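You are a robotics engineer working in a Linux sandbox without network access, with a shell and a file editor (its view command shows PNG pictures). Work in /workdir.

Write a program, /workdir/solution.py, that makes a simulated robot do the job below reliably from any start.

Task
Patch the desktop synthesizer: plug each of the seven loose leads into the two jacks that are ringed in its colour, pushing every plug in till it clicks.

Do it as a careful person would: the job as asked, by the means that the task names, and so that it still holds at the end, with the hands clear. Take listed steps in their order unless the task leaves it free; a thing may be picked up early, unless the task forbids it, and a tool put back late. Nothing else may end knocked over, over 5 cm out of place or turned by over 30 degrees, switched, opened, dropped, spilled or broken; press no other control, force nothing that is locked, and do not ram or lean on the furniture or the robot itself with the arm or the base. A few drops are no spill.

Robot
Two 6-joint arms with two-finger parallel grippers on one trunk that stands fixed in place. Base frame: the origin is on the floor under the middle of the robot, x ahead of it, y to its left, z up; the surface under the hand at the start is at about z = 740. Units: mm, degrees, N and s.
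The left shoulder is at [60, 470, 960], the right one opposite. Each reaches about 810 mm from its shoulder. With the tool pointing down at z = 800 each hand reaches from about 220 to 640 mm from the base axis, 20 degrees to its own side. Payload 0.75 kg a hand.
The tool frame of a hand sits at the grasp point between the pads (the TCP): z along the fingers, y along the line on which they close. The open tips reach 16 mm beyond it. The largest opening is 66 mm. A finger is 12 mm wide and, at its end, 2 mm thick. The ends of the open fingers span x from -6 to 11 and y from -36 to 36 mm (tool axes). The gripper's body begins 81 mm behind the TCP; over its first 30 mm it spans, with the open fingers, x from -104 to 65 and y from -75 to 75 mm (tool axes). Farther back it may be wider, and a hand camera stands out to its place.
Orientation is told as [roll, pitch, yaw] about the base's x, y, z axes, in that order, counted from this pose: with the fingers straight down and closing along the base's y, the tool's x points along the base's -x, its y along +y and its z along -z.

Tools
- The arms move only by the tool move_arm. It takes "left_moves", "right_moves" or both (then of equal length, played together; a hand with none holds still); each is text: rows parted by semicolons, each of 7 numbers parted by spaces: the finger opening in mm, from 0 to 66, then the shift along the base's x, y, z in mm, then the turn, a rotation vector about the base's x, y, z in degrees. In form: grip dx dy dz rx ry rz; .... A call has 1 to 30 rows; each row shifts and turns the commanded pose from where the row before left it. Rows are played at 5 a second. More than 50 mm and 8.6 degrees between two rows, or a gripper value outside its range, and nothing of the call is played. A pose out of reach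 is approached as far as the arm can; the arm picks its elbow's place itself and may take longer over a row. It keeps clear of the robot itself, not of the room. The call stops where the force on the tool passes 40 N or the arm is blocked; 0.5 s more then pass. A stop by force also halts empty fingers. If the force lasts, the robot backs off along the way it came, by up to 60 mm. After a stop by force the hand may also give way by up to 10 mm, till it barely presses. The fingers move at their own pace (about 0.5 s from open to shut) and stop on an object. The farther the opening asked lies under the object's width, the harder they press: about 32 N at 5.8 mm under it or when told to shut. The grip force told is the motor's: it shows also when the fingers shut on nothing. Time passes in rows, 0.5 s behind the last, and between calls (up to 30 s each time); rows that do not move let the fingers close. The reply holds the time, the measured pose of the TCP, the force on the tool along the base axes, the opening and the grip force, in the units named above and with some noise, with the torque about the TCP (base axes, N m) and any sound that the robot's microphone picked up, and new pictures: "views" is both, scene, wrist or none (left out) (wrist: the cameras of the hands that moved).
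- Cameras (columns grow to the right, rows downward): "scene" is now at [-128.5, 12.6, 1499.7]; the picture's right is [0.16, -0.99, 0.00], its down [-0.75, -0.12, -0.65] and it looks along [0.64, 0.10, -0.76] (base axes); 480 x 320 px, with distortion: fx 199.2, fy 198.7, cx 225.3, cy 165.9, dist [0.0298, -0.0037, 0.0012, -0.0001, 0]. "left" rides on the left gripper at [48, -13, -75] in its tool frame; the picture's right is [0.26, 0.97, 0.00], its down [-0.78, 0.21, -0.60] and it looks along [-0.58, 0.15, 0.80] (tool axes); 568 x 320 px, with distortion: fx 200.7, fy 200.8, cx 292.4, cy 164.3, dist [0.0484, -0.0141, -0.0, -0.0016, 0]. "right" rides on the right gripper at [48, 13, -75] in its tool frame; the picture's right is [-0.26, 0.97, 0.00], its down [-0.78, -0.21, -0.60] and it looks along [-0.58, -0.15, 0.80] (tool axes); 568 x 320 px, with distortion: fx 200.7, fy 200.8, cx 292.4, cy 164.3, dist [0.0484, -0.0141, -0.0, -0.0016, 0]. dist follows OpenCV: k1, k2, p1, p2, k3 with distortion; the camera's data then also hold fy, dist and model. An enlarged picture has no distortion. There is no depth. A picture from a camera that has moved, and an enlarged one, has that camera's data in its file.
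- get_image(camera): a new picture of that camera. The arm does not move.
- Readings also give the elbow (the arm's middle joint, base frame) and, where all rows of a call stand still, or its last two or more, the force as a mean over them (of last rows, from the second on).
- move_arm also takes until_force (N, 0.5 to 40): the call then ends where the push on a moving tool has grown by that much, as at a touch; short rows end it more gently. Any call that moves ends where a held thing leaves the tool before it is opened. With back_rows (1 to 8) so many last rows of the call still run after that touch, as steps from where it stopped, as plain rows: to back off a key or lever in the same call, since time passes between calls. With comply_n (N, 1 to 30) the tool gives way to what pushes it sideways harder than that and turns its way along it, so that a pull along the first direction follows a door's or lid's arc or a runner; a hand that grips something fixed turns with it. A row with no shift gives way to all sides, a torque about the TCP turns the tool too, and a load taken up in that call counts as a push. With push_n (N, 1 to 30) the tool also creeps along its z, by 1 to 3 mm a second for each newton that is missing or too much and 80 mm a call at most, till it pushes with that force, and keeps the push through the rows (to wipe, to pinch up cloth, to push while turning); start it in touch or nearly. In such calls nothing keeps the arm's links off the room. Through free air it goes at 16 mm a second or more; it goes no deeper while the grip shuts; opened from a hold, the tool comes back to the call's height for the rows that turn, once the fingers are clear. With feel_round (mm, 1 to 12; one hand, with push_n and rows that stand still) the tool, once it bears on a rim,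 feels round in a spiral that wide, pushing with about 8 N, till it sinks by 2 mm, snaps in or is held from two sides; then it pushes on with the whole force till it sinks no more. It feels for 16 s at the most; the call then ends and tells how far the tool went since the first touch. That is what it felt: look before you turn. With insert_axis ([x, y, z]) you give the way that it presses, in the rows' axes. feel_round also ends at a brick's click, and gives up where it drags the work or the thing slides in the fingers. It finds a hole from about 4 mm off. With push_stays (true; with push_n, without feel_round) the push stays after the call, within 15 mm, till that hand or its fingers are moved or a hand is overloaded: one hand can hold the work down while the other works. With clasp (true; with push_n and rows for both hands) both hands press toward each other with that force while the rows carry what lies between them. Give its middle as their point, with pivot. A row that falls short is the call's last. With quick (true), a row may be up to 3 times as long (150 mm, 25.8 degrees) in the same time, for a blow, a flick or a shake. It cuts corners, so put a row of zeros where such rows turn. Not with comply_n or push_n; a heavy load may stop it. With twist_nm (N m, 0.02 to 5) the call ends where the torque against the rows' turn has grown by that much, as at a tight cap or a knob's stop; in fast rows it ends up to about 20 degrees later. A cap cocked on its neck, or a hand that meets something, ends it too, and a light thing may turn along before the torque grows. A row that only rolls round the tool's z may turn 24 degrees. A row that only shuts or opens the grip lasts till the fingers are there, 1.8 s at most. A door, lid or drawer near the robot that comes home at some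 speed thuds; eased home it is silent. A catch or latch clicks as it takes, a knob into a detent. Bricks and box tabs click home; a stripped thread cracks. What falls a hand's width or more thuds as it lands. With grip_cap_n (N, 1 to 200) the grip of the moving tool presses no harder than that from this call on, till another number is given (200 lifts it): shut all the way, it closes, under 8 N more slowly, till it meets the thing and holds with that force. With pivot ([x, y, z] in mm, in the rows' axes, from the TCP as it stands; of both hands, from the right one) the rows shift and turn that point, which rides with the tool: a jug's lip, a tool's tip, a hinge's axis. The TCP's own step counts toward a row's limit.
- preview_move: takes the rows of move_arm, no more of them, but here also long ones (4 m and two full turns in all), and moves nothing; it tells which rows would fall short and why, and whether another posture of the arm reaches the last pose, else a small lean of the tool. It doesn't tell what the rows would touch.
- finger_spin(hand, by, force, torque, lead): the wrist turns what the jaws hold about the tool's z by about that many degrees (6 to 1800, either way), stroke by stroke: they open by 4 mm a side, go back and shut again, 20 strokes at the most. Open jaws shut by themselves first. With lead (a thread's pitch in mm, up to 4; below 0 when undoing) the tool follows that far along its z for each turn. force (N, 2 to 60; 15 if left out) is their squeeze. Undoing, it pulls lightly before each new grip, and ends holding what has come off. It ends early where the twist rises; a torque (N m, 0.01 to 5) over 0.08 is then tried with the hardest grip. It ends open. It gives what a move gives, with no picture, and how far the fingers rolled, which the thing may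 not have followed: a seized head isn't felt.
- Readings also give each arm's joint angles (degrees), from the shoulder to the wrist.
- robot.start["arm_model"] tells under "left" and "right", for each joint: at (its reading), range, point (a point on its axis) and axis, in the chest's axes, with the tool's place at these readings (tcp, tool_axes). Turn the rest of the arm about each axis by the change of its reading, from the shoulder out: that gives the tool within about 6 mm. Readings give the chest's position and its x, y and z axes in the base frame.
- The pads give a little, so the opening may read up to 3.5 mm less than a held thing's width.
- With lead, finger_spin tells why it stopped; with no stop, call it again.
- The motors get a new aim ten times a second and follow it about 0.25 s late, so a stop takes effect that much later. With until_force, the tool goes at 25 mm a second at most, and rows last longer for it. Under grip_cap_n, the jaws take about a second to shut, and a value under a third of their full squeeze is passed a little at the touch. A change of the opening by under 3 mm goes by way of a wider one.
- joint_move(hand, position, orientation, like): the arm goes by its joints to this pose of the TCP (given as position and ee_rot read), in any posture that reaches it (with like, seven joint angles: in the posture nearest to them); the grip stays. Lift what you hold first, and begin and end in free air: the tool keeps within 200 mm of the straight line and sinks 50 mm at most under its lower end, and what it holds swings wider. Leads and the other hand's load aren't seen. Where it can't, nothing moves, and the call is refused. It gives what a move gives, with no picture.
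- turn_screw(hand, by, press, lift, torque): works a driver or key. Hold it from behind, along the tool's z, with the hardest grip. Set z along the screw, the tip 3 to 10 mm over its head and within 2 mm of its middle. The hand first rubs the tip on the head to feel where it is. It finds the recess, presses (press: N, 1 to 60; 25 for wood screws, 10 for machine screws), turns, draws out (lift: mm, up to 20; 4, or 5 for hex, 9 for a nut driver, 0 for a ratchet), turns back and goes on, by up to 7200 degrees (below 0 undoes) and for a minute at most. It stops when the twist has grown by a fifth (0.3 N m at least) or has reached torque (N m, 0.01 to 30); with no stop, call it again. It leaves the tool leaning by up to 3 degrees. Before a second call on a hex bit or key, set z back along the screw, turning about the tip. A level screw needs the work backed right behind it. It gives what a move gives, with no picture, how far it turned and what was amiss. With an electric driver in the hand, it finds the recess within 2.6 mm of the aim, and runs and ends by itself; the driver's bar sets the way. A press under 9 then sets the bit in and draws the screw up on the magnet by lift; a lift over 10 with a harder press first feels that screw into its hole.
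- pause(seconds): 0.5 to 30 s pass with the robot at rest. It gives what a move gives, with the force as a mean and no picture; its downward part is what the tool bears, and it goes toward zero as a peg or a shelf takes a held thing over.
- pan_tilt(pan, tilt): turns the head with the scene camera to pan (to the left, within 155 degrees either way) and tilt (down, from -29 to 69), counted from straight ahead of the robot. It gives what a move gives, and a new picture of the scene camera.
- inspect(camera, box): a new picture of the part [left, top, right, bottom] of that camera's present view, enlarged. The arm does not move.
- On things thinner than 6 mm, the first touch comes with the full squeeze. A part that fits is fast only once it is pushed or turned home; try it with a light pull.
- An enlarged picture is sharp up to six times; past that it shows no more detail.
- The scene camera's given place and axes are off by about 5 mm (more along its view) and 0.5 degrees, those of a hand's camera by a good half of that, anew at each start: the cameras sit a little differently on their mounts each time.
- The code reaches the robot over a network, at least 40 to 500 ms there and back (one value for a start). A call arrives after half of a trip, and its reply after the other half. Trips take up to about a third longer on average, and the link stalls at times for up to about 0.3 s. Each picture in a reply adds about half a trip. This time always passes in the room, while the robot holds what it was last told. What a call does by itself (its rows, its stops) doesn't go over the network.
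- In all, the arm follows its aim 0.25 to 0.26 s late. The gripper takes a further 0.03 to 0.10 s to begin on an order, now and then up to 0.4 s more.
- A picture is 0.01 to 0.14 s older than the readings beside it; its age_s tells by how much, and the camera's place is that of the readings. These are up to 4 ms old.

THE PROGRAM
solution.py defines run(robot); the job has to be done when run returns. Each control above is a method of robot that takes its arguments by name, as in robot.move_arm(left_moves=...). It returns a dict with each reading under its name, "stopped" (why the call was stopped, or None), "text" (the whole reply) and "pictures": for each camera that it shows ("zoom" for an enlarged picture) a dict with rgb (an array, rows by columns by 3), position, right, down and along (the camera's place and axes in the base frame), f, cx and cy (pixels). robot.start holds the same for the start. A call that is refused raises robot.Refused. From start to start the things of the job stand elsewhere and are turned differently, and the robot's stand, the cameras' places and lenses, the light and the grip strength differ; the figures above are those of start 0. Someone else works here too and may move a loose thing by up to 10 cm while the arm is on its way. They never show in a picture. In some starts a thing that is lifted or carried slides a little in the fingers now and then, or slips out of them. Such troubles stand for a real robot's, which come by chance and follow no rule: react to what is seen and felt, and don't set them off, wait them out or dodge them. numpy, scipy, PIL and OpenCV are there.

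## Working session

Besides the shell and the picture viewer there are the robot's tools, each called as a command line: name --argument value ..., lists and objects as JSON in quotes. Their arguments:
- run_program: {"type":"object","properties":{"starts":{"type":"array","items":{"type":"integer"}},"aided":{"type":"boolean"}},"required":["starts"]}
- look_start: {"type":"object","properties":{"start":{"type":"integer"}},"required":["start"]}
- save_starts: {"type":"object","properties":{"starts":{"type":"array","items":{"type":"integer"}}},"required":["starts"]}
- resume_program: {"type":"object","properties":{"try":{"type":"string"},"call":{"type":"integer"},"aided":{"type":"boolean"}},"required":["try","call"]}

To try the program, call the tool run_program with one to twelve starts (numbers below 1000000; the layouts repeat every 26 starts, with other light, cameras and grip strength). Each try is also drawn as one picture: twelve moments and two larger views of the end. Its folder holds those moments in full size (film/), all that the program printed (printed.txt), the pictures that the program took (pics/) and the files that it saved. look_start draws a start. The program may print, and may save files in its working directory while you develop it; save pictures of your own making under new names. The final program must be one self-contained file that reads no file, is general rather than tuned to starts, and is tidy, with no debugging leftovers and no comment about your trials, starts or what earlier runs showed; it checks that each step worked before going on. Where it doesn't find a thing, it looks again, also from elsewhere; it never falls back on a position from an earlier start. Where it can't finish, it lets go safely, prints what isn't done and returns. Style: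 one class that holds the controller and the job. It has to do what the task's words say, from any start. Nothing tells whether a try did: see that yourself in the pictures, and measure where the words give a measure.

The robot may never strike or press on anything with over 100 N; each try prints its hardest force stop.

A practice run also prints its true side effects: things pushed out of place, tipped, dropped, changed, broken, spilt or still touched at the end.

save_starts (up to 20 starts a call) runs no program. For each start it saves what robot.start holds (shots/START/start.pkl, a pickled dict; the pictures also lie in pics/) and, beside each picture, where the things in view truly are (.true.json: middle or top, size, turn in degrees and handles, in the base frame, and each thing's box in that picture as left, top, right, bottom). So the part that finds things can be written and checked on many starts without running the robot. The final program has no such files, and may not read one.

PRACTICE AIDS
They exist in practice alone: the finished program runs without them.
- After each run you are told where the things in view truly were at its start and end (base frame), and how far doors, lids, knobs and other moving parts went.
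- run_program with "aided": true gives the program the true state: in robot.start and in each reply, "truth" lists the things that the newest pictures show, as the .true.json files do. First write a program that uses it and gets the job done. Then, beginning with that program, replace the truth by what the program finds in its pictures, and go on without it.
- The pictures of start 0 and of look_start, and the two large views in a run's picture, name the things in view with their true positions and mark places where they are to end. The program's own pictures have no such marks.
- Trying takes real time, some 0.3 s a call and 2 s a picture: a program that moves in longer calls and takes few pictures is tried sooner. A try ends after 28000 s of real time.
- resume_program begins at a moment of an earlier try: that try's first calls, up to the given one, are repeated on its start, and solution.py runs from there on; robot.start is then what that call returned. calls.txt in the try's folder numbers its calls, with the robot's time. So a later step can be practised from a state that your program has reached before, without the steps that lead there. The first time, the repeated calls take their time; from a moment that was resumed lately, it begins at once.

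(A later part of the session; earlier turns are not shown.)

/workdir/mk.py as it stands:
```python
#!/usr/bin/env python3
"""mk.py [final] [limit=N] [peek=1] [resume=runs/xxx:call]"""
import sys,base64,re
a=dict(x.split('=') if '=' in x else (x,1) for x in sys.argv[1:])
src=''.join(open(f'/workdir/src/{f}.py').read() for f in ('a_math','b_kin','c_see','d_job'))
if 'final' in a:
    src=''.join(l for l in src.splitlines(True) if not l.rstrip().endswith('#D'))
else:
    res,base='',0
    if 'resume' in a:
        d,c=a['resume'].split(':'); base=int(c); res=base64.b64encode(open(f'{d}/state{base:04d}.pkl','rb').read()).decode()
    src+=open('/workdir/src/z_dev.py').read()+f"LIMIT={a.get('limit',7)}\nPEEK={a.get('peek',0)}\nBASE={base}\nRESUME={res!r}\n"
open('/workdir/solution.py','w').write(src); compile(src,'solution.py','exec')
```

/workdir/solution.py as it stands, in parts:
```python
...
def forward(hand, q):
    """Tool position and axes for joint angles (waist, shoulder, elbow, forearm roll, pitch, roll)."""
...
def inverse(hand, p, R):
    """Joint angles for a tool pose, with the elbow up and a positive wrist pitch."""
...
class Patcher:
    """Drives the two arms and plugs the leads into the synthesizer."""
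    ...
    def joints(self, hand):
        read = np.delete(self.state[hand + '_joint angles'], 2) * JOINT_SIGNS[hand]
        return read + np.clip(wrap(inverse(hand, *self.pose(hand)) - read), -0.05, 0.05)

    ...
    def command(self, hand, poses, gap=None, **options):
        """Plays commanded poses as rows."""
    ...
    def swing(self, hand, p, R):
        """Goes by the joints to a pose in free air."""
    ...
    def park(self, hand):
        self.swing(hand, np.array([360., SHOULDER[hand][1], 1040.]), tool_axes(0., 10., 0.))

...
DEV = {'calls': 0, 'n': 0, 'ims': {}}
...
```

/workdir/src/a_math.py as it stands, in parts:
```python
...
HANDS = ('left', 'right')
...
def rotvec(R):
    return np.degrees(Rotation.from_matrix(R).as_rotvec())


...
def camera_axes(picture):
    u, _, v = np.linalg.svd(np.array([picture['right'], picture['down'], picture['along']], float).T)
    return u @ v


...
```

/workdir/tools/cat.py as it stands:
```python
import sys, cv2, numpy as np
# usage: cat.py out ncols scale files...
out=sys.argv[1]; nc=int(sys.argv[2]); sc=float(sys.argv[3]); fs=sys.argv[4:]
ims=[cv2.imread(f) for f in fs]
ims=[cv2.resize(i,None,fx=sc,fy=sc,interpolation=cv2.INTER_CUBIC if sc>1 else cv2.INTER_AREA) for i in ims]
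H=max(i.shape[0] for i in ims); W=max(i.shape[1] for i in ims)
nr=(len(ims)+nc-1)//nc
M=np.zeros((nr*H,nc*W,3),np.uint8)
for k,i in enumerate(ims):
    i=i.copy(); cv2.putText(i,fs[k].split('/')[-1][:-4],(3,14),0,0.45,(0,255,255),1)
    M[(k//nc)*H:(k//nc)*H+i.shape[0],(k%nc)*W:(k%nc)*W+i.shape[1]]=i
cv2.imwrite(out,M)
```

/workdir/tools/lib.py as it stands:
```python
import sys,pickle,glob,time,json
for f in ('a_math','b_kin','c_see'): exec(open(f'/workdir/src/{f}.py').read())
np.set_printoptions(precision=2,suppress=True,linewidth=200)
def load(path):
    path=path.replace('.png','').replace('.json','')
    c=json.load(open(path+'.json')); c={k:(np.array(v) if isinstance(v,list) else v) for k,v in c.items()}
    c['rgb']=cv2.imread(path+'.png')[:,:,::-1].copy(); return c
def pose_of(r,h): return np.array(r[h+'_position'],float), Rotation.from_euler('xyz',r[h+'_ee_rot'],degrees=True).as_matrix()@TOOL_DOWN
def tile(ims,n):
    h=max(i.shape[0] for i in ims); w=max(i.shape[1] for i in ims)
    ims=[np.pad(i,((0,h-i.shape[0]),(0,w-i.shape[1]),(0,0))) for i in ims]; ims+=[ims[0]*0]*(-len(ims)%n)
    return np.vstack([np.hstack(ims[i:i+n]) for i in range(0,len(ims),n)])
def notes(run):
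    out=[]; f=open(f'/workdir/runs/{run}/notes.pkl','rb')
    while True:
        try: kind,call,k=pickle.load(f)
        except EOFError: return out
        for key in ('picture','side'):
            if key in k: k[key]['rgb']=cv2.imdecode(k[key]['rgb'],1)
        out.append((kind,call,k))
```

```bash
cd /workdir && cut -c1-230 runs/019_start0/out.txt; ls runs/019_start0/*.jpg | tr '\n' ' '
```

```text
   5 panel [446. -14. 783.] 7.5 0.43 edge 276.0 {0: 'red', 1: 'green', 3: 'blue', 5: 'green', 6: 'purple', 8: 'white', 10: 'yellow', 11: 'red', 12: 'orange', 13: 'yellow', 14: 'blue', 15: 'orange', 16: 'purple', 17: 'white'}
  13   seen red [(1.0, array([ 493., -498.,  745.]), -160), (0.93, array([ 482., -456.,  745.]), -150)]
  13   seen orange [(1.0, array([384., 401., 745.]), -30), (1.0, array([365., 366., 745.]), -30)]
  13   seen yellow [(1.0, array([344., 296., 745.]), -21), (0.96, array([328., 260., 745.]), -24)]
  13   seen green [(0.84, array([ 470., -230.,  745.]), -159), (0.81, array([ 486., -267.,  745.]), -156), (0.4, array([657.,  50., 745.]), 170), (0.32, array([610.,   5., 745.]), -154)]
  13   seen blue [(1.0, array([309., -51., 745.]), 70), (1.0, array([347., -65., 745.]), 70)]
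  13   seen purple [(0.85, array([526., 200., 745.]), 22), (0.84, array([511., 237., 745.]), 26)]
  13   seen white [(1.0, array([ 397., -368.,  745.]), -162), (0.93, array([ 409., -407.,  745.]), -167)]
  13 == blue t=4.7 real=18 seated=[]
  16   seen blue [(1.0, array([308., -51., 745.]), 70), (1.0, array([346., -66., 745.]), 70)]
  16  plugging 0.64 ['right', Plug(middle=array([346.2, -65.8, 745.2]), yaw=70.0), array([ 35., 180.,  12.]), 3]
  18     miss [ 0.5 -1.5 -1.1] [ 41.   27.4 111.2  63.   28.5 101.3]
  19    spot [350.8 -59.5 742.8] 71.24 pitch 12.13 agree 0.92 mount [-0.1  1.7 -0.2]
  20     miss [ 0.  -0.8 -1.7] [ 43.3  35.  109.   73.4  25.9  90.5]
  21    spot [348.1 -60.7 743.1] 68.44 pitch 4.53 agree 0.93 mount [ 1.2  1.4 -2.8]
  22     miss [ 2.7 -1.8  5. ] [ 44.7  36.5 110.5  82.9  23.3  84.1]
  22    offset [ 1.9  5.1 -2.1] touch [ 2.2 -1.3  3.2] [-1.8, -7.6, 16.1]
  23    gap 9.2
  24    held [-0.1  0.3 -1.6] [-0.  -2.7 -0.1] agree [80.] now [ 5.6 -0.3 16.5] angle 57.65
  25     miss [-0.4  0.1 -0.6] [  62.5   27.2  111.8 -122.1   24.9  139. ]
  26    panel right [-21.9   9.6  -9.4] [-0.7  2.5  1.2] count 380
  27     miss [ 0.2 -0.8 -1.8] [  61.7   34.8   99.4 -110.5   19.7  126. ]
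  27    vantage 105.0 40.0 0.33
  30    panel left [-1.9  8.8 -0.6] [-1.2  0.9 -0.1] count 408
  31     miss [-0.1  0.5 -1.3] [  61.7   37.6   99.2 -117.1   20.4  132.8]
  32    panel right [2.5 1.  2. ] [-0.4  2.4  1.4] count 369
  33    panel left [ 0.  -0.1  0. ] [-1.2  0.8 -0.1] count 318
  33    held [ 0.3 -0.8 -2.3] [-0.1  4.8  1.2] agree [75. 80.] now [ 4.6  0.5 18.5] angle 52.83
  33    tip [ 1.2  2.3 12.2] slant 4.67 azimuth 30.0
  34     miss [ 0.1 -0.2 -1.6] [  60.5   37.9   97.4 -105.    15.9  121.2]
  35    panel right [0.  1.7 2.1] [0.2 2.3 1.6] count 352
  36    panel left [-0.1  0.1 -0. ] [-1.2  0.8 -0.1] count 310
  36    held [-0.   0.2 -0.4] [-0.  -0.8 -0.6] agree [70. 55.] now [ 4.4  0.3 18.8] angle 53.66
  36    tip [-0.  -2.   1.3] slant 1.33 azimuth 30.0
  37    heard snap move_arm
  37    felt stopped in row 2 (right hand): it sank and bears again, or is held from two sides; the commanded pose is now the measured one [0.2, 0.4, -6.0] [  2.   -1.1 -15.9] [  60.6   40.5   97.5 -116.5   17.5  133.1]
  38    panel right [ 0.9 -1.6 -1.5] [-0.3  2.5  1.4] count 221
  39    panel left [ 0.3 -0.1  0.1] [-1.2  0.8 -0.1] count 318
  39    held [ 4.1  0.8 -3.6] [ 0.   5.8 -0.9] agree [59. 38.] now [ 5.6 -0.5 24.2] angle 47.84
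  39    end [  6.9   3.6 -18.4] 6.23
  41     miss [-0.8  1.8 -0.3] [ 62.3  28.5 104.7 -98.   17.2 114.6]
  42     miss [-2.2  2.   2.3] [ 62.4  13.4 105.9 -94.8  17.1 111.3]
  44 == blue t=46.6 real=132 seated=[3]
  46   seen blue [(0.96, array([324., -34., 745.]), 164), (0.43, array([454.,  11., 745.]), -164), (0.31, array([415., -67., 745.]), 152)]
  46  plugging inf []
  46  laying 0.35 ['right', Plug(middle=array([323.8, -34. , 745.2]), yaw=163.84975324873508), array([ 15., 180.,   0.]), Plug(middle=array([ 359.6, -116.2,  745.2]), yaw=-82.5), None]
  48     miss [ 0.  -1.2 -2.1] [53.8 45.7 67.5 14.9 72.7 64.8]
  49    spot [317.9 -16.3 750.9] 159.66 pitch -5.16 agree 0.97 mount [ 1.7  1.3 -3.8]
  50     miss [ 1.1 -1.   0.9] [54.  49.9 66.5 15.8 68.4 67.6]
  51    spot [317.2 -17.7 751.8] 158.33 pitch -1.49 agree 0.97 mount [ 1.7  1.3 -3.9]
  52     miss [1.5 0.3 0.7] [53.4 51.5 67.8 16.1 65.4 67.8]
  52    offset [-6.7 16.3  6.6] touch [ 1.8 -0.1 -1.3] [1.5, 2.3, 3.0]
  53    gap 9.2
  54    held [ 2.2 -0.3  0.9] [ 0.1  4.6 -2.3] agree [87.] now [10.9  0.3 12.6] angle 70.43
  55     miss [-0.7 -0.1 -4.3] [ 56.6  40.4  75.  -13.5  77.  -38.2]
  56     miss [-0.9  0.4 -1.4] [ 56.7  50.1  72.8 -13.9  72.2 -37.1]
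  58     miss [-0.7 -1.  -4. ] [ 57.7  45.2  68.5 -13.3  81.8 -38.2]
  59     miss [-1.6  0.4  1.7] [ 57.9  21.4  72.8 -13.5  81.8 -38.2]
  60 == blue t=68.6 real=192 seated=[3]
  62   seen blue [(0.92, array([ 363., -123.,  745.]), -87), (0.43, array([454.,  11., 745.]), -165)]
  62  plugging 0.98 ['right', Plug(middle=array([ 363.5, -123.5,  745.2]), yaw=-87.44649092888626), array([ 35., 180.,  12.]), 14]
  64     miss [-1.1 -1.   0.2] [ 63.5  49.7  66.8 -25.2  91.  -19.3]
  65    spot [ 355.6 -104.8  743.7] -83.97 pitch 0.99 agree 0.91 mount [ 1.7  1.3 -3.8]
  66     miss [ 0.1  0.2 -1.1] [ 64.   56.7  62.1 -26.8  87.5 -20.6]
  67    spot [ 356.2 -106.4  741.5] -84.4 pitch -0.83 agree 0.94 mount [ 1.7  1.3 -3.8]
  68     miss [-1.9 -0.3  3.4] [ 63.2  59.5  60.6 -27.1  86.9 -20.4]
  68    offset [-7.3 17.1 -3.7] touch [-1.2 -0.4  1.5] [-9.2, -13.7, 10.1]
  69    gap 9.2
  70    held [ 1.7  0.3 -2. ] [-0.  -0.9 -0.1] agree [93.] now [ 6.8 -0.3 17.8] angle 55.87
  71     miss [-0.8 -0.1 -3.9] [  57.2   26.4  111.6 -110.2   25.9  129.8]
  72    panel right [-22.6  12.1  -7.5] [0.1 2.4 1.4] count 258
  73     miss [-0.7 -1.3 -2. ] [  55.8   32.9  100.8 -100.8   21.1  119.1]
  73    vantage 95.0 40.0 0.11
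  76    panel left [-2.5  9.2 -1. ] [-1.2  0.9 -0.3] count 460
  77     miss [-0.4 -0.2 -2.2] [  55.8   35.9  100.7 -107.8   21.7  126.5]
  78    panel right [ 2.6 -0.1  1.4] [0.3 2.4 1.5] count 303
  79    panel left [-0.   0.1  0.1] [-1.2  1.  -0.3] count 272
  79    held [-0.2 -0.7 -1.8] [-0.   3.6  1. ] agree [69. 87.] now [ 5.6  0.4 19.2] angle 52.29
  79    tip [ 0.1  1.8 12.5] slant 3.33 azimuth 20.0
  80     miss [-1.1 -1.  -2.1] [  54.9   36.4   99.8 -102.    18.8  121.2]
  81    panel right [0.2 0.7 1.2] [0.5 2.2 1.5] count 344
  82    panel left [ 0.  -0.1  0. ] [-1.2  0.9 -0.3] count 228
  82    held [0.1 0.3 0.3] [-0.   0.1  0. ] agree [53. 91.] now [ 6.   0.1 19. ] angle 52.24
  82    tip [-1.5 -1.9  1.5] slant 0.38 azimuth 20.0
  83     miss [-0.8 -0.5 -2.3] [  54.9   36.4   99.4 -100.4   18.6  119.7]
  84    panel right [0.1 0.1 0.4] [0.6 2.1 1.6] count 346
  85    panel left [0. 0. 0.] [-1.2  1.  -0.3] count 230
  85    held [-0.1  0.2  0. ] [ 0.   0.1 -0.1] agree [52. 91.] now [ 5.9 -0.  18.9] angle 52.13
  85    tip [-1.  -0.9  2.3] slant 0.37 azimuth 20.0
  86    felt None [-1.6, -1.7, -2.8] [ 3.3 -0.2 -5.9] [  54.3   38.   102.4 -128.2   21.7  146. ]
  87    panel right [ 0.1 -4.  -3.7] [-0.5  2.7  1.1] count 330
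  88    panel left [ 0.2 -0.1 -0.2] [-1.2  1.  -0.3] count 231
  88    held [-0.2  0.2 -2.2] [ -0.3 -14.6  -2.5] agree [49. 15.] now [ 4.4 -0.2 20.5] angle 66.74
  88    end [ 3.6  4.  -2.2] 5.65
  89     miss [ -8.1  -8.4 -25.6] [  54.2   36.2  104.  -121.5   18.9  139.6]
  91     miss [-2.  -1.3 -4.8] [ 54.9  35.4  99.1 -92.5  19.  111.5]
  92    panel right [0.5 5.5 4.7] [0.9 1.9 1.7] count 365
  93    panel left [-0.2  0.   0.2] [-1.2  0.9 -0.3] count 287
  93    held [-2.6 -0.3 -2.7] [ 0.1 13.  -0.6] agree [52. 61.] now [ 2.2  0.3 19.4] angle 39.17
  93    tip [ 4.8 -3.1  9.4] slant 11.35 azimuth 20.0
  94     miss [ 2.1 -0.9  0.6] [ 52.9  36.5  90.5 -38.6  21.1  56.9]
  95    panel right [7.4 2.8 5.9] [ 2.3 -0.1  1. ] count 431
  96    panel left [ 0.  -0.1 -0.1] [-1.2  1.  -0.3] count 244
  96    held [0.6 0.1 0.7] [-0.   1.5  1. ] agree [42. 76.] now [ 3.2  0.2 19.4] angle 37.7
  96    tip [-5.4 -3.4 -0.6] slant 1.45 azimuth 20.0
  97     miss [ 1.6 -1.5  0. ] [ 52.3  36.5  89.6 -37.2  20.7  55.9]
  98    panel right [ 0.5 -0.2  0.4] [ 2.3 -0.3  1. ] count 400
  99    panel left [-0.   0.   0.1] [-1.2  1.  -0.3] count 315
  99    held [-0.1  0.6 -0.6] [ 0.   0.7 -0.3] agree [69. 68.] now [ 2.6 -0.4 19.7] angle 36.96
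  99    tip [ 1.8 -1.6  4.8] slant 0.56 azimuth 20.0
 100     miss [ 0.  -1.6 -0.6] [ 52.5  36.5  89.5 -37.1  21.3  55.5]
 101    panel right [-0.2  0.2 -0. ] [ 2.3 -0.2  1. ] count 402
 102    panel left [-0. -0. -0.] [-1.2  1.  -0.3] count 307
 102    held [ 0.1 -0.4  0.2] [ 0.  -0.5  0.6] agree [70. 81.] now [ 2.8  0.1 19.6] angle 37.43
 102    tip [-0.4 -2.   4.4] slant 0.91 azimuth 20.0
 103    heard snap move_arm
 103    felt stopped in row 2 (right hand): it sank and bears again, or is held from two sides; the commanded pose is now the measured one [1.1, 1.4, -5.4] [  2.1  -0.3 -15. ] [ 52.9  39.3  88.8 -43.1  20.2  61.8]
 104    panel right [-0.7 -0.6 -0.8] [2.2 0.  1.1] count 385
 105    panel left [ 0.2  0.  -0. ] [-1.2  0.9 -0.3] count 219
 105    held [7.3 1.  0.3] [ 0.   1.8 -1.3] agree [37. 44.] now [ 7.5 -1.1 25.2] angle 35.65
 105    end [  3.6  -0.1 -21.5] 2.27
 107     miss [-0.5  0.3 -3. ] [ 54.1  29.   93.5 -35.8  25.2  54.6]
 108     miss [-2.5  1.  -1.6] [ 54.3  15.9  94.6 -35.2  25.3  53.9]
 110 == end t=139.8 real=391 seated=[3, 14]
runs/019_start0/s0015.jpg runs/019_start0/s0046.jpg runs/019_start0/s0062.jpg runs/019_start0/s0112.jpg runs/019_start0/v0019.jpg runs/019_start0/v0021.jpg runs/019_start0/v0024.jpg runs/019_start0/v0026.jpg runs/019_start0/v0030.jpg runs/019_start0/v0032.jpg runs/019_start0/v0033.jpg runs/019_start0/v0035.jpg runs/019_start0/v0036.jpg runs/019_start0/v0038.jpg runs/019_start0/v0039.jpg runs/019_start0/v0049.jpg runs/019_start0/v0051.jpg runs/019_start0/v0054.jpg runs/019_start0/v0065.jpg runs/019_start0/v0067.jpg runs/019_start0/v0070.jpg runs/019_start0/v0072.jpg runs/019_start0/v0076.jpg runs/019_start0/v0078.jpg runs/019_start0/v0079.jpg runs/019_start0/v0081.jpg runs/019_start0/v0082.jpg runs/019_start0/v0084.jpg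 runs/019_start0/v0085.jpg runs/019_start0/v0087.jpg runs/019_start0/v0088.jpg runs/019_start0/v0092.jpg runs/019_start0/v0093.jpg runs/019_start0/v0095.jpg runs/019_start0/v0096.jpg runs/019_start0/v0098.jpg runs/019_start0/v0099.jpg runs/019_start0/v0101.jpg runs/019_start0/v0102.jpg runs/019_start0/v0104.jpg runs/019_start0/v0105.jpg 
```

View /workdir/runs/019_start0/film.png

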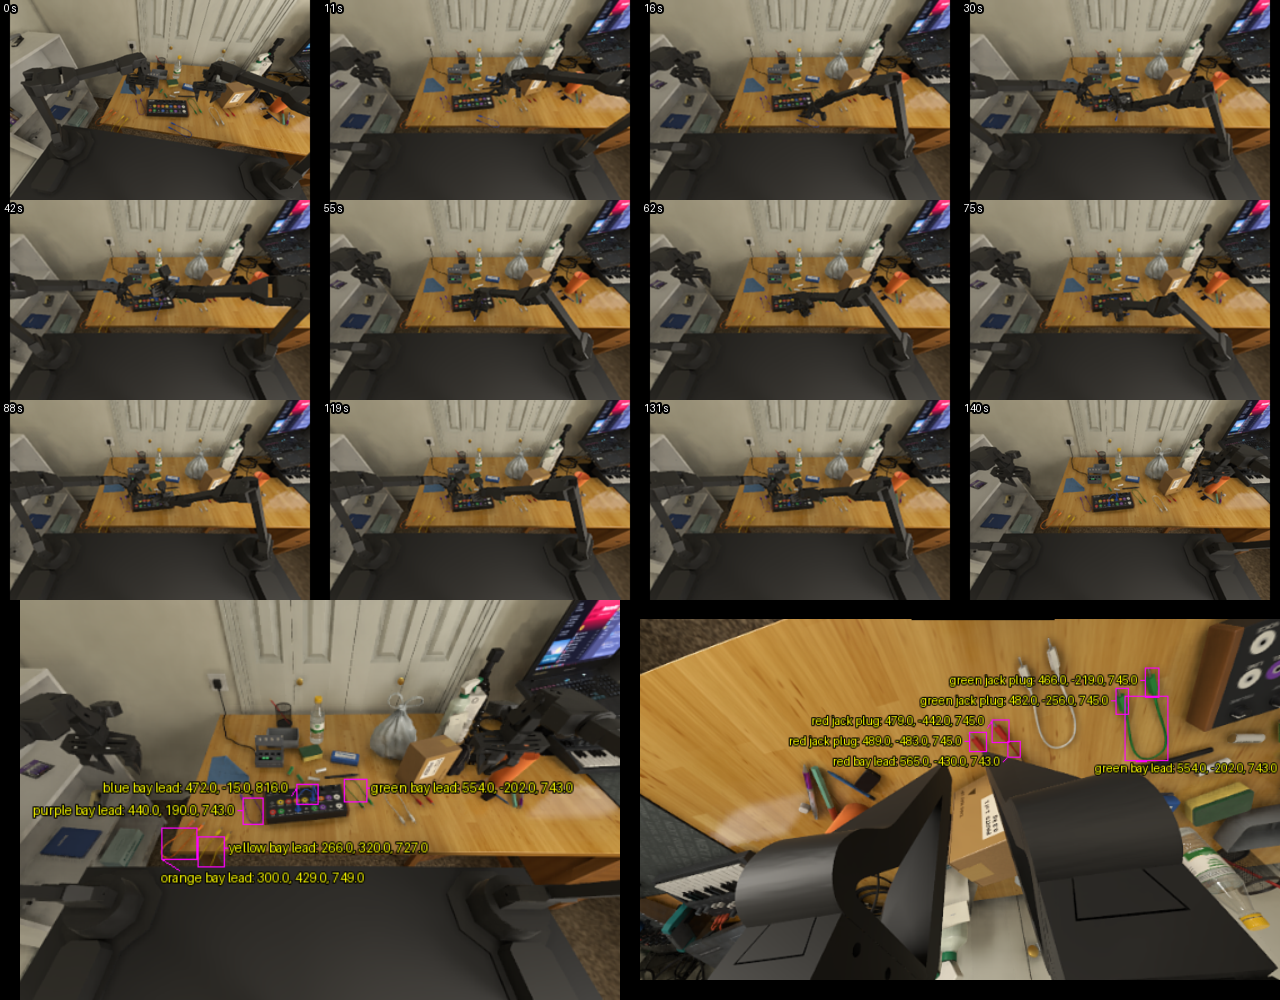

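```bash
cd /workdir && nproc; R=runs/019_start0; python3 tools/cat.py tmp/b.png 3 1 $R/v0032.jpg $R/v0033.jpg $R/v0039.jpg $R/v0084.jpg $R/v0085.jpg $R/v0088.jpg $R/v0087.jpg $R/v0093.jpg $R/v0105.jpg; python3 tools/cat.py tmp/a.png 2 1 $R/s*.jpg; tail -5 $R/calls.txt | cut -c1-200
```

```text
2
108 136.2 s move_arm
109 138.1 s joint_move
110 139.8 s joint_move
111 140.0 s inspect
112 140.2 s inspect
```

View /workdir/tmp/b.png

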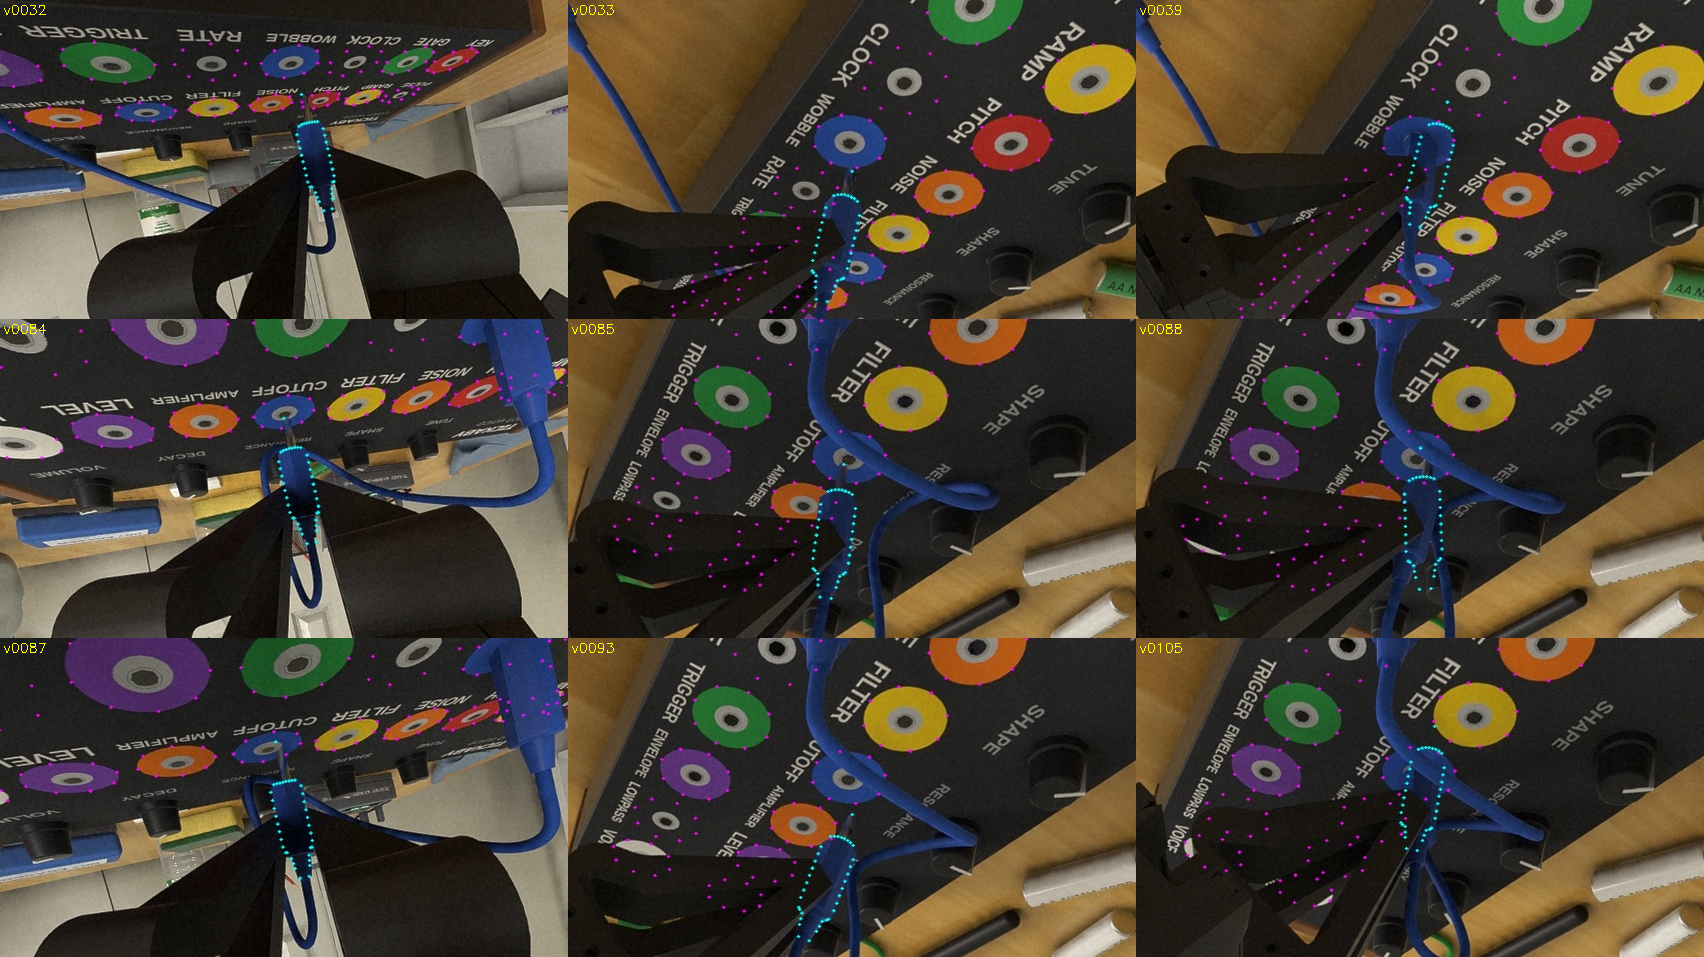

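View /workdir/tmp/a.png

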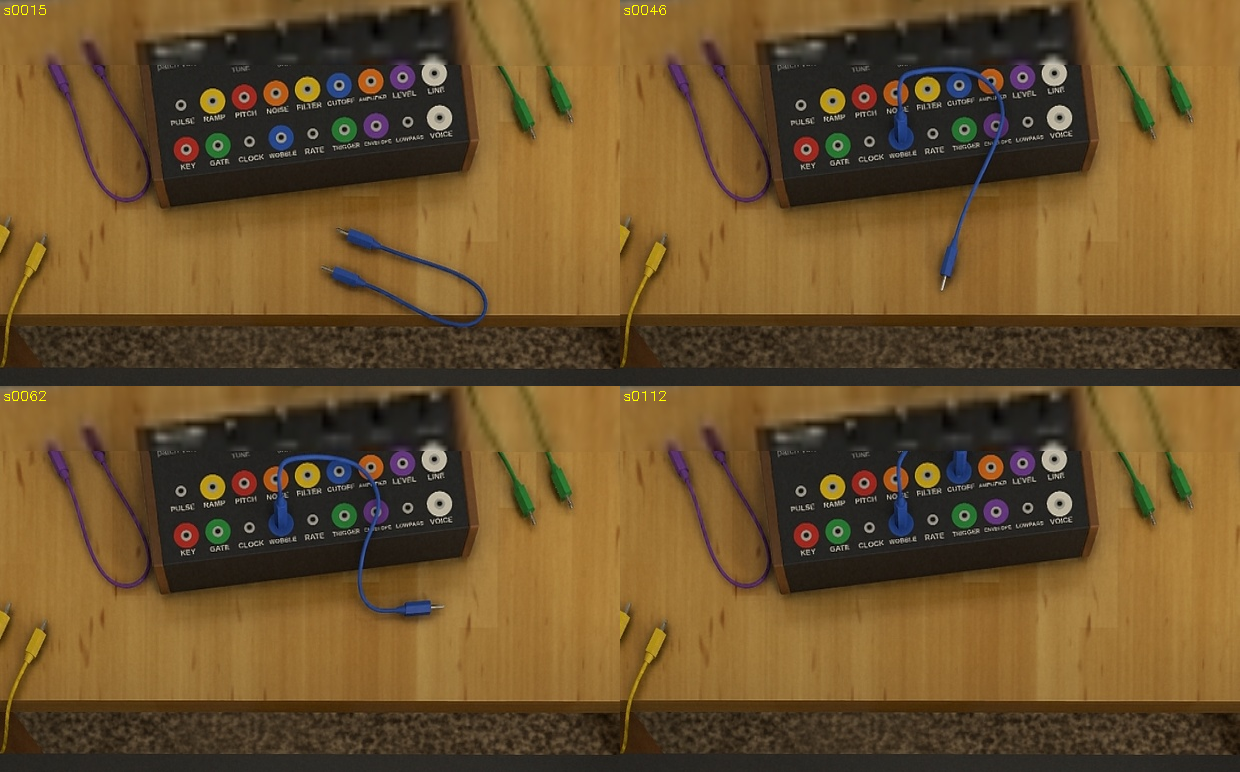

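```bash
cd /workdir && for d in runs/015_* runs/017_* runs/019*; do echo $d $(stat -c '%y' $d/calls.txt | cut -c12-19) $(ls -tr $d/pics | head -1 | xargs -I{} stat -c '%y' $d/pics/{} | cut -c12-19) $(ls -t $d/pics | head -1 | xargs -I{} stat -c '%y' $d/pics/{} | cut -c12-19) $(stat -c '%y' $d/solution.py | cut -c12-19); done; ls -l --time-style=full-iso runs/019_start0/v*.jpg | cut -c40-80 | head -50; free -g; ps aux | head -20
```

```text
runs/015_start0 00:00:00 00:00:00 00:00:00 16:44:48
runs/015_start11 00:00:00 00:00:00 00:00:00 16:44:46
runs/015_start14 00:00:00 00:00:00 00:00:00 16:45:17
runs/015_start18 00:00:00 00:00:00 00:00:00 16:44:16
runs/015_start22 00:00:00 00:00:00 00:00:00 16:44:17
runs/015_start3 00:00:00 00:00:00 00:00:00 16:44:17
runs/015_start4 00:00:00 00:00:00 00:00:00 16:44:47
runs/015_start5 00:00:00 00:00:00 00:00:00 16:44:16
runs/015_start7 00:00:00 00:00:00 00:00:00 16:45:17
runs/015_start9 00:00:00 00:00:00 00:00:00 16:44:48
runs/017_start2 00:00:00 00:00:00 00:00:00 17:18:53
runs/017_start6 00:00:00 00:00:00 00:00:00 17:18:53
runs/019_start0 00:00:00 00:00:00 00:00:00 18:03:55
23 18:04:28.545046147 +0000 runs/019_star
23 18:04:32.303833035 +0000 runs/019_star
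23 18:04:39.721391741 +0000 runs/019_star
23 18:05:00.980944557 +0000 runs/019_star
23 18:05:13.746736307 +0000 runs/019_star
23 18:05:23.415049683 +0000 runs/019_star
23 18:05:23.417046864 +0000 runs/019_star
23 18:05:32.686212734 +0000 runs/019_star
23 18:05:32.687781465 +0000 runs/019_star
23 18:05:54.479700572 +0000 runs/019_star
23 18:05:54.481224933 +0000 runs/019_star
23 18:06:17.593009694 +0000 runs/019_star
23 18:06:20.768951735 +0000 runs/019_star
23 18:06:28.477573579 +0000 runs/019_star
23 18:07:17.659723707 +0000 runs/019_star
23 18:07:21.244558791 +0000 runs/019_star
23 18:07:27.578978962 +0000 runs/019_star
23 18:07:44.563990360 +0000 runs/019_star
23 18:07:55.050736241 +0000 runs/019_star
23 18:08:03.202607312 +0000 runs/019_star
23 18:08:03.204615633 +0000 runs/019_star
23 18:08:10.698719683 +0000 runs/019_star
23 18:08:10.700660085 +0000 runs/019_star
23 18:08:18.637292571 +0000 runs/019_star
23 18:08:18.639604553 +0000 runs/019_star
23 18:09:12.427052805 +0000 runs/019_star
23 18:09:12.429040486 +0000 runs/019_star
23 18:09:27.766737497 +0000 runs/019_star
23 18:09:27.768761298 +0000 runs/019_star
23 18:09:38.321740166 +0000 runs/019_star
23 18:09:38.323541957 +0000 runs/019_star
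23 18:09:45.123697401 +0000 runs/019_star
23 18:09:45.125593873 +0000 runs/019_star
23 18:09:52.608205565 +0000 runs/019_star
23 18:09:52.610021246 +0000 runs/019_star
23 18:10:18.364999737 +0000 runs/019_star
23 18:10:18.366693098 +0000 runs/019_star
               total        used        free      shared  buff/cache   available
Mem:               3           0           3           0           0           3
Swap:              0           0           0
USER       PID %CPU %MEM    VSZ   RSS TTY      STAT START   TIME COMMAND
root         1  0.2  0.3  65056 13212 ?        S<Ll 15:26   0:22 /process_api --firecracker-init --addr 0.0.0.0:2024 --max-ws-buffer-size 32768 --block-local-connections --log-vsock-port 5002 --control-vsock-port 5001 --listen-vsock-port 2024 --tcp-readiness-only --auth-required
root         2  0.0  0.0      0     0 ?        S    15:26   0:00 [kthreadd]
root         3  0.0  0.0      0     0 ?        S    15:26   0:00 [pool_workqueue_release]
root         4  0.0  0.0      0     0 ?        I<   15:26   0:00 [kworker/R-rcu_gp]
root         5  0.0  0.0      0     0 ?        I<   15:26   0:00 [kworker/R-sync_wq]
root         6  0.0  0.0      0     0 ?        I<   15:26   0:00 [kworker/R-kvfree_rcu_reclaim]
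root         7  0.0  0.0      0     0 ?        I<   15:26   0:00 [kworker/R-slub_flushwq]
root         8  0.0  0.0      0     0 ?        I<   15:26   0:00 [kworker/R-netns]
root        10  0.0  0.0      0     0 ?        I<   15:26   0:00 [kworker/0:0H-kblockd]
root        13  0.0  0.0      0     0 ?        I<   15:26   0:00 [kworker/R-mm_percpu_wq]
root        14  0.0  0.0      0     0 ?        S    15:26   0:00 [ksoftirqd/0]
root        15  0.0  0.0      0     0 ?        I    15:26   0:00 [rcu_preempt]
root        16  0.0  0.0      0     0 ?        S    15:26   0:00 [rcu_exp_par_gp_kthread_worker/0]
root        17  0.0  0.0      0     0 ?        S    15:26   0:00 [rcu_exp_gp_kthread_worker]
root        18  0.0  0.0      0     0 ?        S    15:26   0:00 [migration/0]
root        19  0.0  0.0      0     0 ?        I<   15:26   0:00 [kworker/R-vmap_drain]
root        20  0.0  0.0      0     0 ?        I<   15:26   0:00 [kworker/R-vmap_drain_helpers]
root        21  0.0  0.0      0     0 ?        S    15:26   0:00 [cpuhp/0]
root        22  0.0  0.0      0     0 ?        S    15:26   0:00 [cpuhp/1]
```

```bash
cd /workdir && cat > tools/t_creep.py <<'EOF'
exec(open('/workdir/tools/lib.py').read())
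S=pickle.load(open('shots/0/start.pkl','rb')); eye={}
for h in HANDS:
    p,R=pose_of(S,h); c=S['pictures'][h]; eye[h]=R.T@camera_axes(c),(c['position']-p)@R
for kind,call,k in notes(sys.argv[1]):
    if kind in('spot','held'):
        h=k['hand']; p,R=k['pose']; c=k['picture']; R2=camera_axes(c)@eye[h][0].T
        print(kind,call,rotvec(R2@R.T),(c['position']-p)@R-eye[h][1], c.get('age_s'))
EOF
python3 tools/t_creep.py 019_start0; ls runs/019_start0/pics | head; cat runs/019_start0/calls.txt | awk '{printf "%s:%s:%s ", $1,$2,substr($4,1,4)}'
```

```text
spot 19 [-0.04  0.06  0.04] [ 0.35 -0.05  0.25] 0.034
spot 21 [-0.06  0.11 -0.01] [ 0.1  -0.09  0.39] 0.035
held 24 [-0.04  0.09 -0.01] [ 1.33  1.32 -2.52] 0.03
held 33 [0.07 0.09 0.11] [ 0.73  1.82 -2.31] 0.028
held 36 [0.15 0.16 0.06] [ 0.66  1.63 -2.46] 0.043
held 39 [0.05 0.08 0.11] [ 0.41  1.54 -2.43] 0.032
spot 49 [-0.04  0.06  0.07] [0.03 0.39 0.44] 0.018
spot 51 [0.01 0.02 0.06] [-0.02  0.12  0.26] 0.02
held 54 [-0.    0.08  0.02] [ 1.87  1.34 -3.49] 0.015
spot 65 [0.   0.   0.09] [0.23 0.03 0.45] 0.018
spot 67 [0.06 0.03 0.07] [0.34 0.08 0.28] 0.029
held 70 [0.08 0.05 0.03] [ 2.01  1.23 -3.27] 0.014
held 79 [0.08 0.12 0.11] [ 0.76  1.63 -3.21] 0.032
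held 82 [0.08 0.08 0.08] [ 0.99  1.56 -3.49] 0.041
held 85 [0.15 0.08 0.08] [ 1.02  1.36 -3.65] 0.046
held 88 [0.12 0.13 0.06] [ 1.17  1.83 -3.59] 0.041
held 93 [0.09 0.07 0.09] [ 0.54  1.64 -3.57] 0.028
held 96 [0.12 0.11 0.05] [ 1.2   1.51 -3.73] 0.015
held 99 [0.17 0.07 0.03] [ 0.94  1.18 -3.42] 0.034
held 102 [0.09 0.04 0.04] [ 1.11  1.64 -3.45] 0.039
held 105 [0.03 0.06 0.01] [ 1.09  1.51 -3.72] 0.044
000_left.json
000_left.png
000_right.json
000_right.png
000_scene.json
000_scene.png
003_scene.json
003_scene.png
004_zoom.json
004_zoom.png
1:1.8:join 2:3.4:join 3:4.7:pan_ 4:4.9:insp 5:5.1:insp 6:5.4:insp 7:5.6:insp 8:5.8:insp 9:6.0:insp 10:6.2:insp 11:6.4:insp 12:6.6:insp 13:6.8:insp 14:8.2:insp 15:8.4:insp 16:8.7:insp 17:11.0:join 18:13.0:move 19:13.1:insp 20:14.9:move 21:15.0:insp 22:16.4:move 23:17.6:move 24:17.8:insp 25:23.3:move 26:23.5:insp 27:25.1:move 28:27.0:join 29:28.0:move 30:28.1:insp 31:29.6:move 32:29.7:insp 33:30.0:insp 34:31.6:move 35:31.7:insp 36:32.0:insp 37:37.0:move 38:37.2:insp 39:37.5:insp 40:38.8:move 41:40.2:move 42:42.1:move 43:44.8:join 44:46.6:join 45:46.8:insp 46:47.0:insp 47:49.3:join 48:50.9:move 49:51.0:insp 50:52.6:move 51:52.8:insp 52:54.1:move 53:55.4:move 54:55.5:insp 55:60.3:move 56:62.3:move 57:63.3:move 58:64.8:move 59:66.6:move 60:68.6:join 61:68.7:insp 62:68.9:insp 63:71.2:join 64:73.0:move 65:73.2:insp 66:75.0:move 67:75.1:insp 68:76.5:move 69:77.7:move 70:77.8:insp 71:82.2:move 72:82.3:insp 73:83.8:move 74:85.5:join 75:86.5:move 76:86.7:insp 77:88.1:move 78:88.3:insp 79:88.6:insp 80:90.0:move 81:90.1:insp 82:90.5:insp 83:91.9:move 84:92.0:insp 85:92.3:insp 86:111.2:move 87:111.4:insp 88:111.7:insp 89:113.5:move 90:114.3:join 91:115.8:move 92:115.9:insp 93:116.3:insp 94:118.7:move 95:118.8:insp 96:119.2:insp 97:120.5:move 98:120.7:insp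 99:121.0:insp 100:122.4:move 101:122.5:insp 102:122.9:insp 103:131.2:move 104:131.4:insp 105:131.7:insp 106:133.3:move 107:134.7:move 108:136.2:move 109:138.1:join 110:139.8:join 111:140.0:insp 112:140.2:insp 
```

```bash
cd /workdir && cat > tools/exp.sh <<'EOF'
#!/bin/bash
# exp.sh file : solution.py = dev build + override of Patcher.run
f=$1; shift
./mk.py "$@" && cat $f >> solution.py
EOF
chmod +x tools/exp.sh; cat > dev/e_creep.py <<'EOF'

def _run(self):
    for hand in HANDS: self.park(hand)
    log=[]
    for hand in HANDS:
        sg=1 if hand=='right' else -1
        q=np.array([45*sg,22,100,-50*sg,24,70.*sg])
        self.swing(hand,*forward(hand,q))
        def go(q,rows,waits):
            q0=inverse(hand,*self.aim[hand])
            self.command(hand,[forward(hand,q0+(q-q0)*(k+1)/rows) for k in range(rows)])
            log.append((hand,self.state['time'],q.copy(),self.joints(hand),'m'))
            for w in waits:
                self.call('pause',seconds=w); log.append((hand,self.state['time'],q.copy(),self.joints(hand),'p'))
        for d,rows,waits in (([3,3,3,0,0,0],3,[.5,.5,.5,1,2,4]),([-3,-3,-3,0,0,0],3,[.5,.5,.5,1,2,4]),([3,3,-3,5,3,0],3,[.5,.5]),([.2,.2,-.2,0,0,0],1,[.5,.5]),([.2,.2,-.2,0,0,0],1,[.5,.5]),
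              ([-.5,-.5,.5,0,0,0],1,[.5,.5]),([-.5,-.5,.5,0,0,0],1,[.5,.5]),([-.5,-.5,.5,0,0,0],1,[.5,.5]),([-.5,-.5,.5,0,0,0],1,[.5,.5]),([1.5,1.5,-1.5,0,0,0],1,[.5,.5]),([1.5,1.5,-1.5,0,0,0],1,[]),([-.3,-.3,.3,0,0,0],1,[.5,.5,2])):
            q=q+d; go(q,rows,waits)
        self.park(hand)
    np.set_printoptions(precision=2)
    for h,t,q,m,k in log: print(h[0],k,t,q[:3],m-q)
Patcher.run=_run
def finish(): sys.stdout=DEV['out']
EOF
tools/exp.sh dev/e_creep.py
```

```text
(no output)
```

run_program --starts '[0]'

```text
start 0: the program ran to its end; ended at 128 s after 92 calls; force stops 0; side effects: none; picture: runs/020_start0/film.png
truly, at the start (base frame, mm): red jack plug middle [489.0, -483.0, 745.0], turned -162.0 degrees; red jack plug middle [479.0, -442.0, 745.0], turned -123.0 degrees; yellow bay lead middle [266.0, 320.0, 727.0]; yellow jack plug middle [347.0, 301.0, 745.0], turned -32.0 degrees; yellow jack plug middle [330.0, 264.0, 745.0], turned 157.0 degrees; green bay lead middle [554.0, -202.0, 743.0]; green jack plug middle [482.0, -256.0, 745.0], turned -172.0 degrees; green jack plug middle [466.0, -219.0, 745.0], turned -166.0 degrees; blue bay lead middle [296.0, -128.0, 744.0]; blue jack plug middle [310.0, -40.0, 745.0], turned 30.0 degrees; blue jack plug middle [347.0, -54.0, 745.0], turned 44.0 degrees; purple bay lead middle [440.0, 190.0, 743.0]; purple jack plug middle [510.0, 245.0, 745.0], turned 2.0 degrees; purple jack plug middle [527.0, 209.0, 745.0], turned 14.0 degrees; orange bay lead middle [300.0, 429.0, 749.0]; orange jack plug middle [386.0, 405.0, 745.0], turned -62.0 degrees
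truly, at the end (base frame, mm): red bay lead middle [565.0, -430.0, 743.0]; red jack plug middle [489.0, -483.0, 745.0], turned -162.0 degrees; red jack plug middle [479.0, -442.0, 745.0], turned -123.0 degrees; yellow bay lead middle [266.0, 320.0, 727.0]; yellow jack plug middle [347.0, 301.0, 745.0], turned -32.0 degrees; yellow jack plug middle [330.0, 264.0, 745.0], turned 157.0 degrees; green bay lead middle [554.0, -202.0, 743.0]; green jack plug middle [482.0, -256.0, 745.0], turned -172.0 degrees; green jack plug middle [466.0, -219.0, 745.0], turned -166.0 degrees; blue bay lead middle [296.0, -128.0, 744.0]; blue jack plug middle [310.0, -40.0, 745.0], turned 30.0 degrees; blue jack plug middle [347.0, -54.0, 745.0], turned 44.0 degrees; purple bay lead middle [440.0, 190.0, 743.0]; purple jack plug middle [510.0, 245.0, 745.0], turned 2.0 degrees; purple jack plug middle [527.0, 209.0, 745.0], turned 14.0 degrees; orange bay lead middle [300.0, 429.0, 749.0]
```

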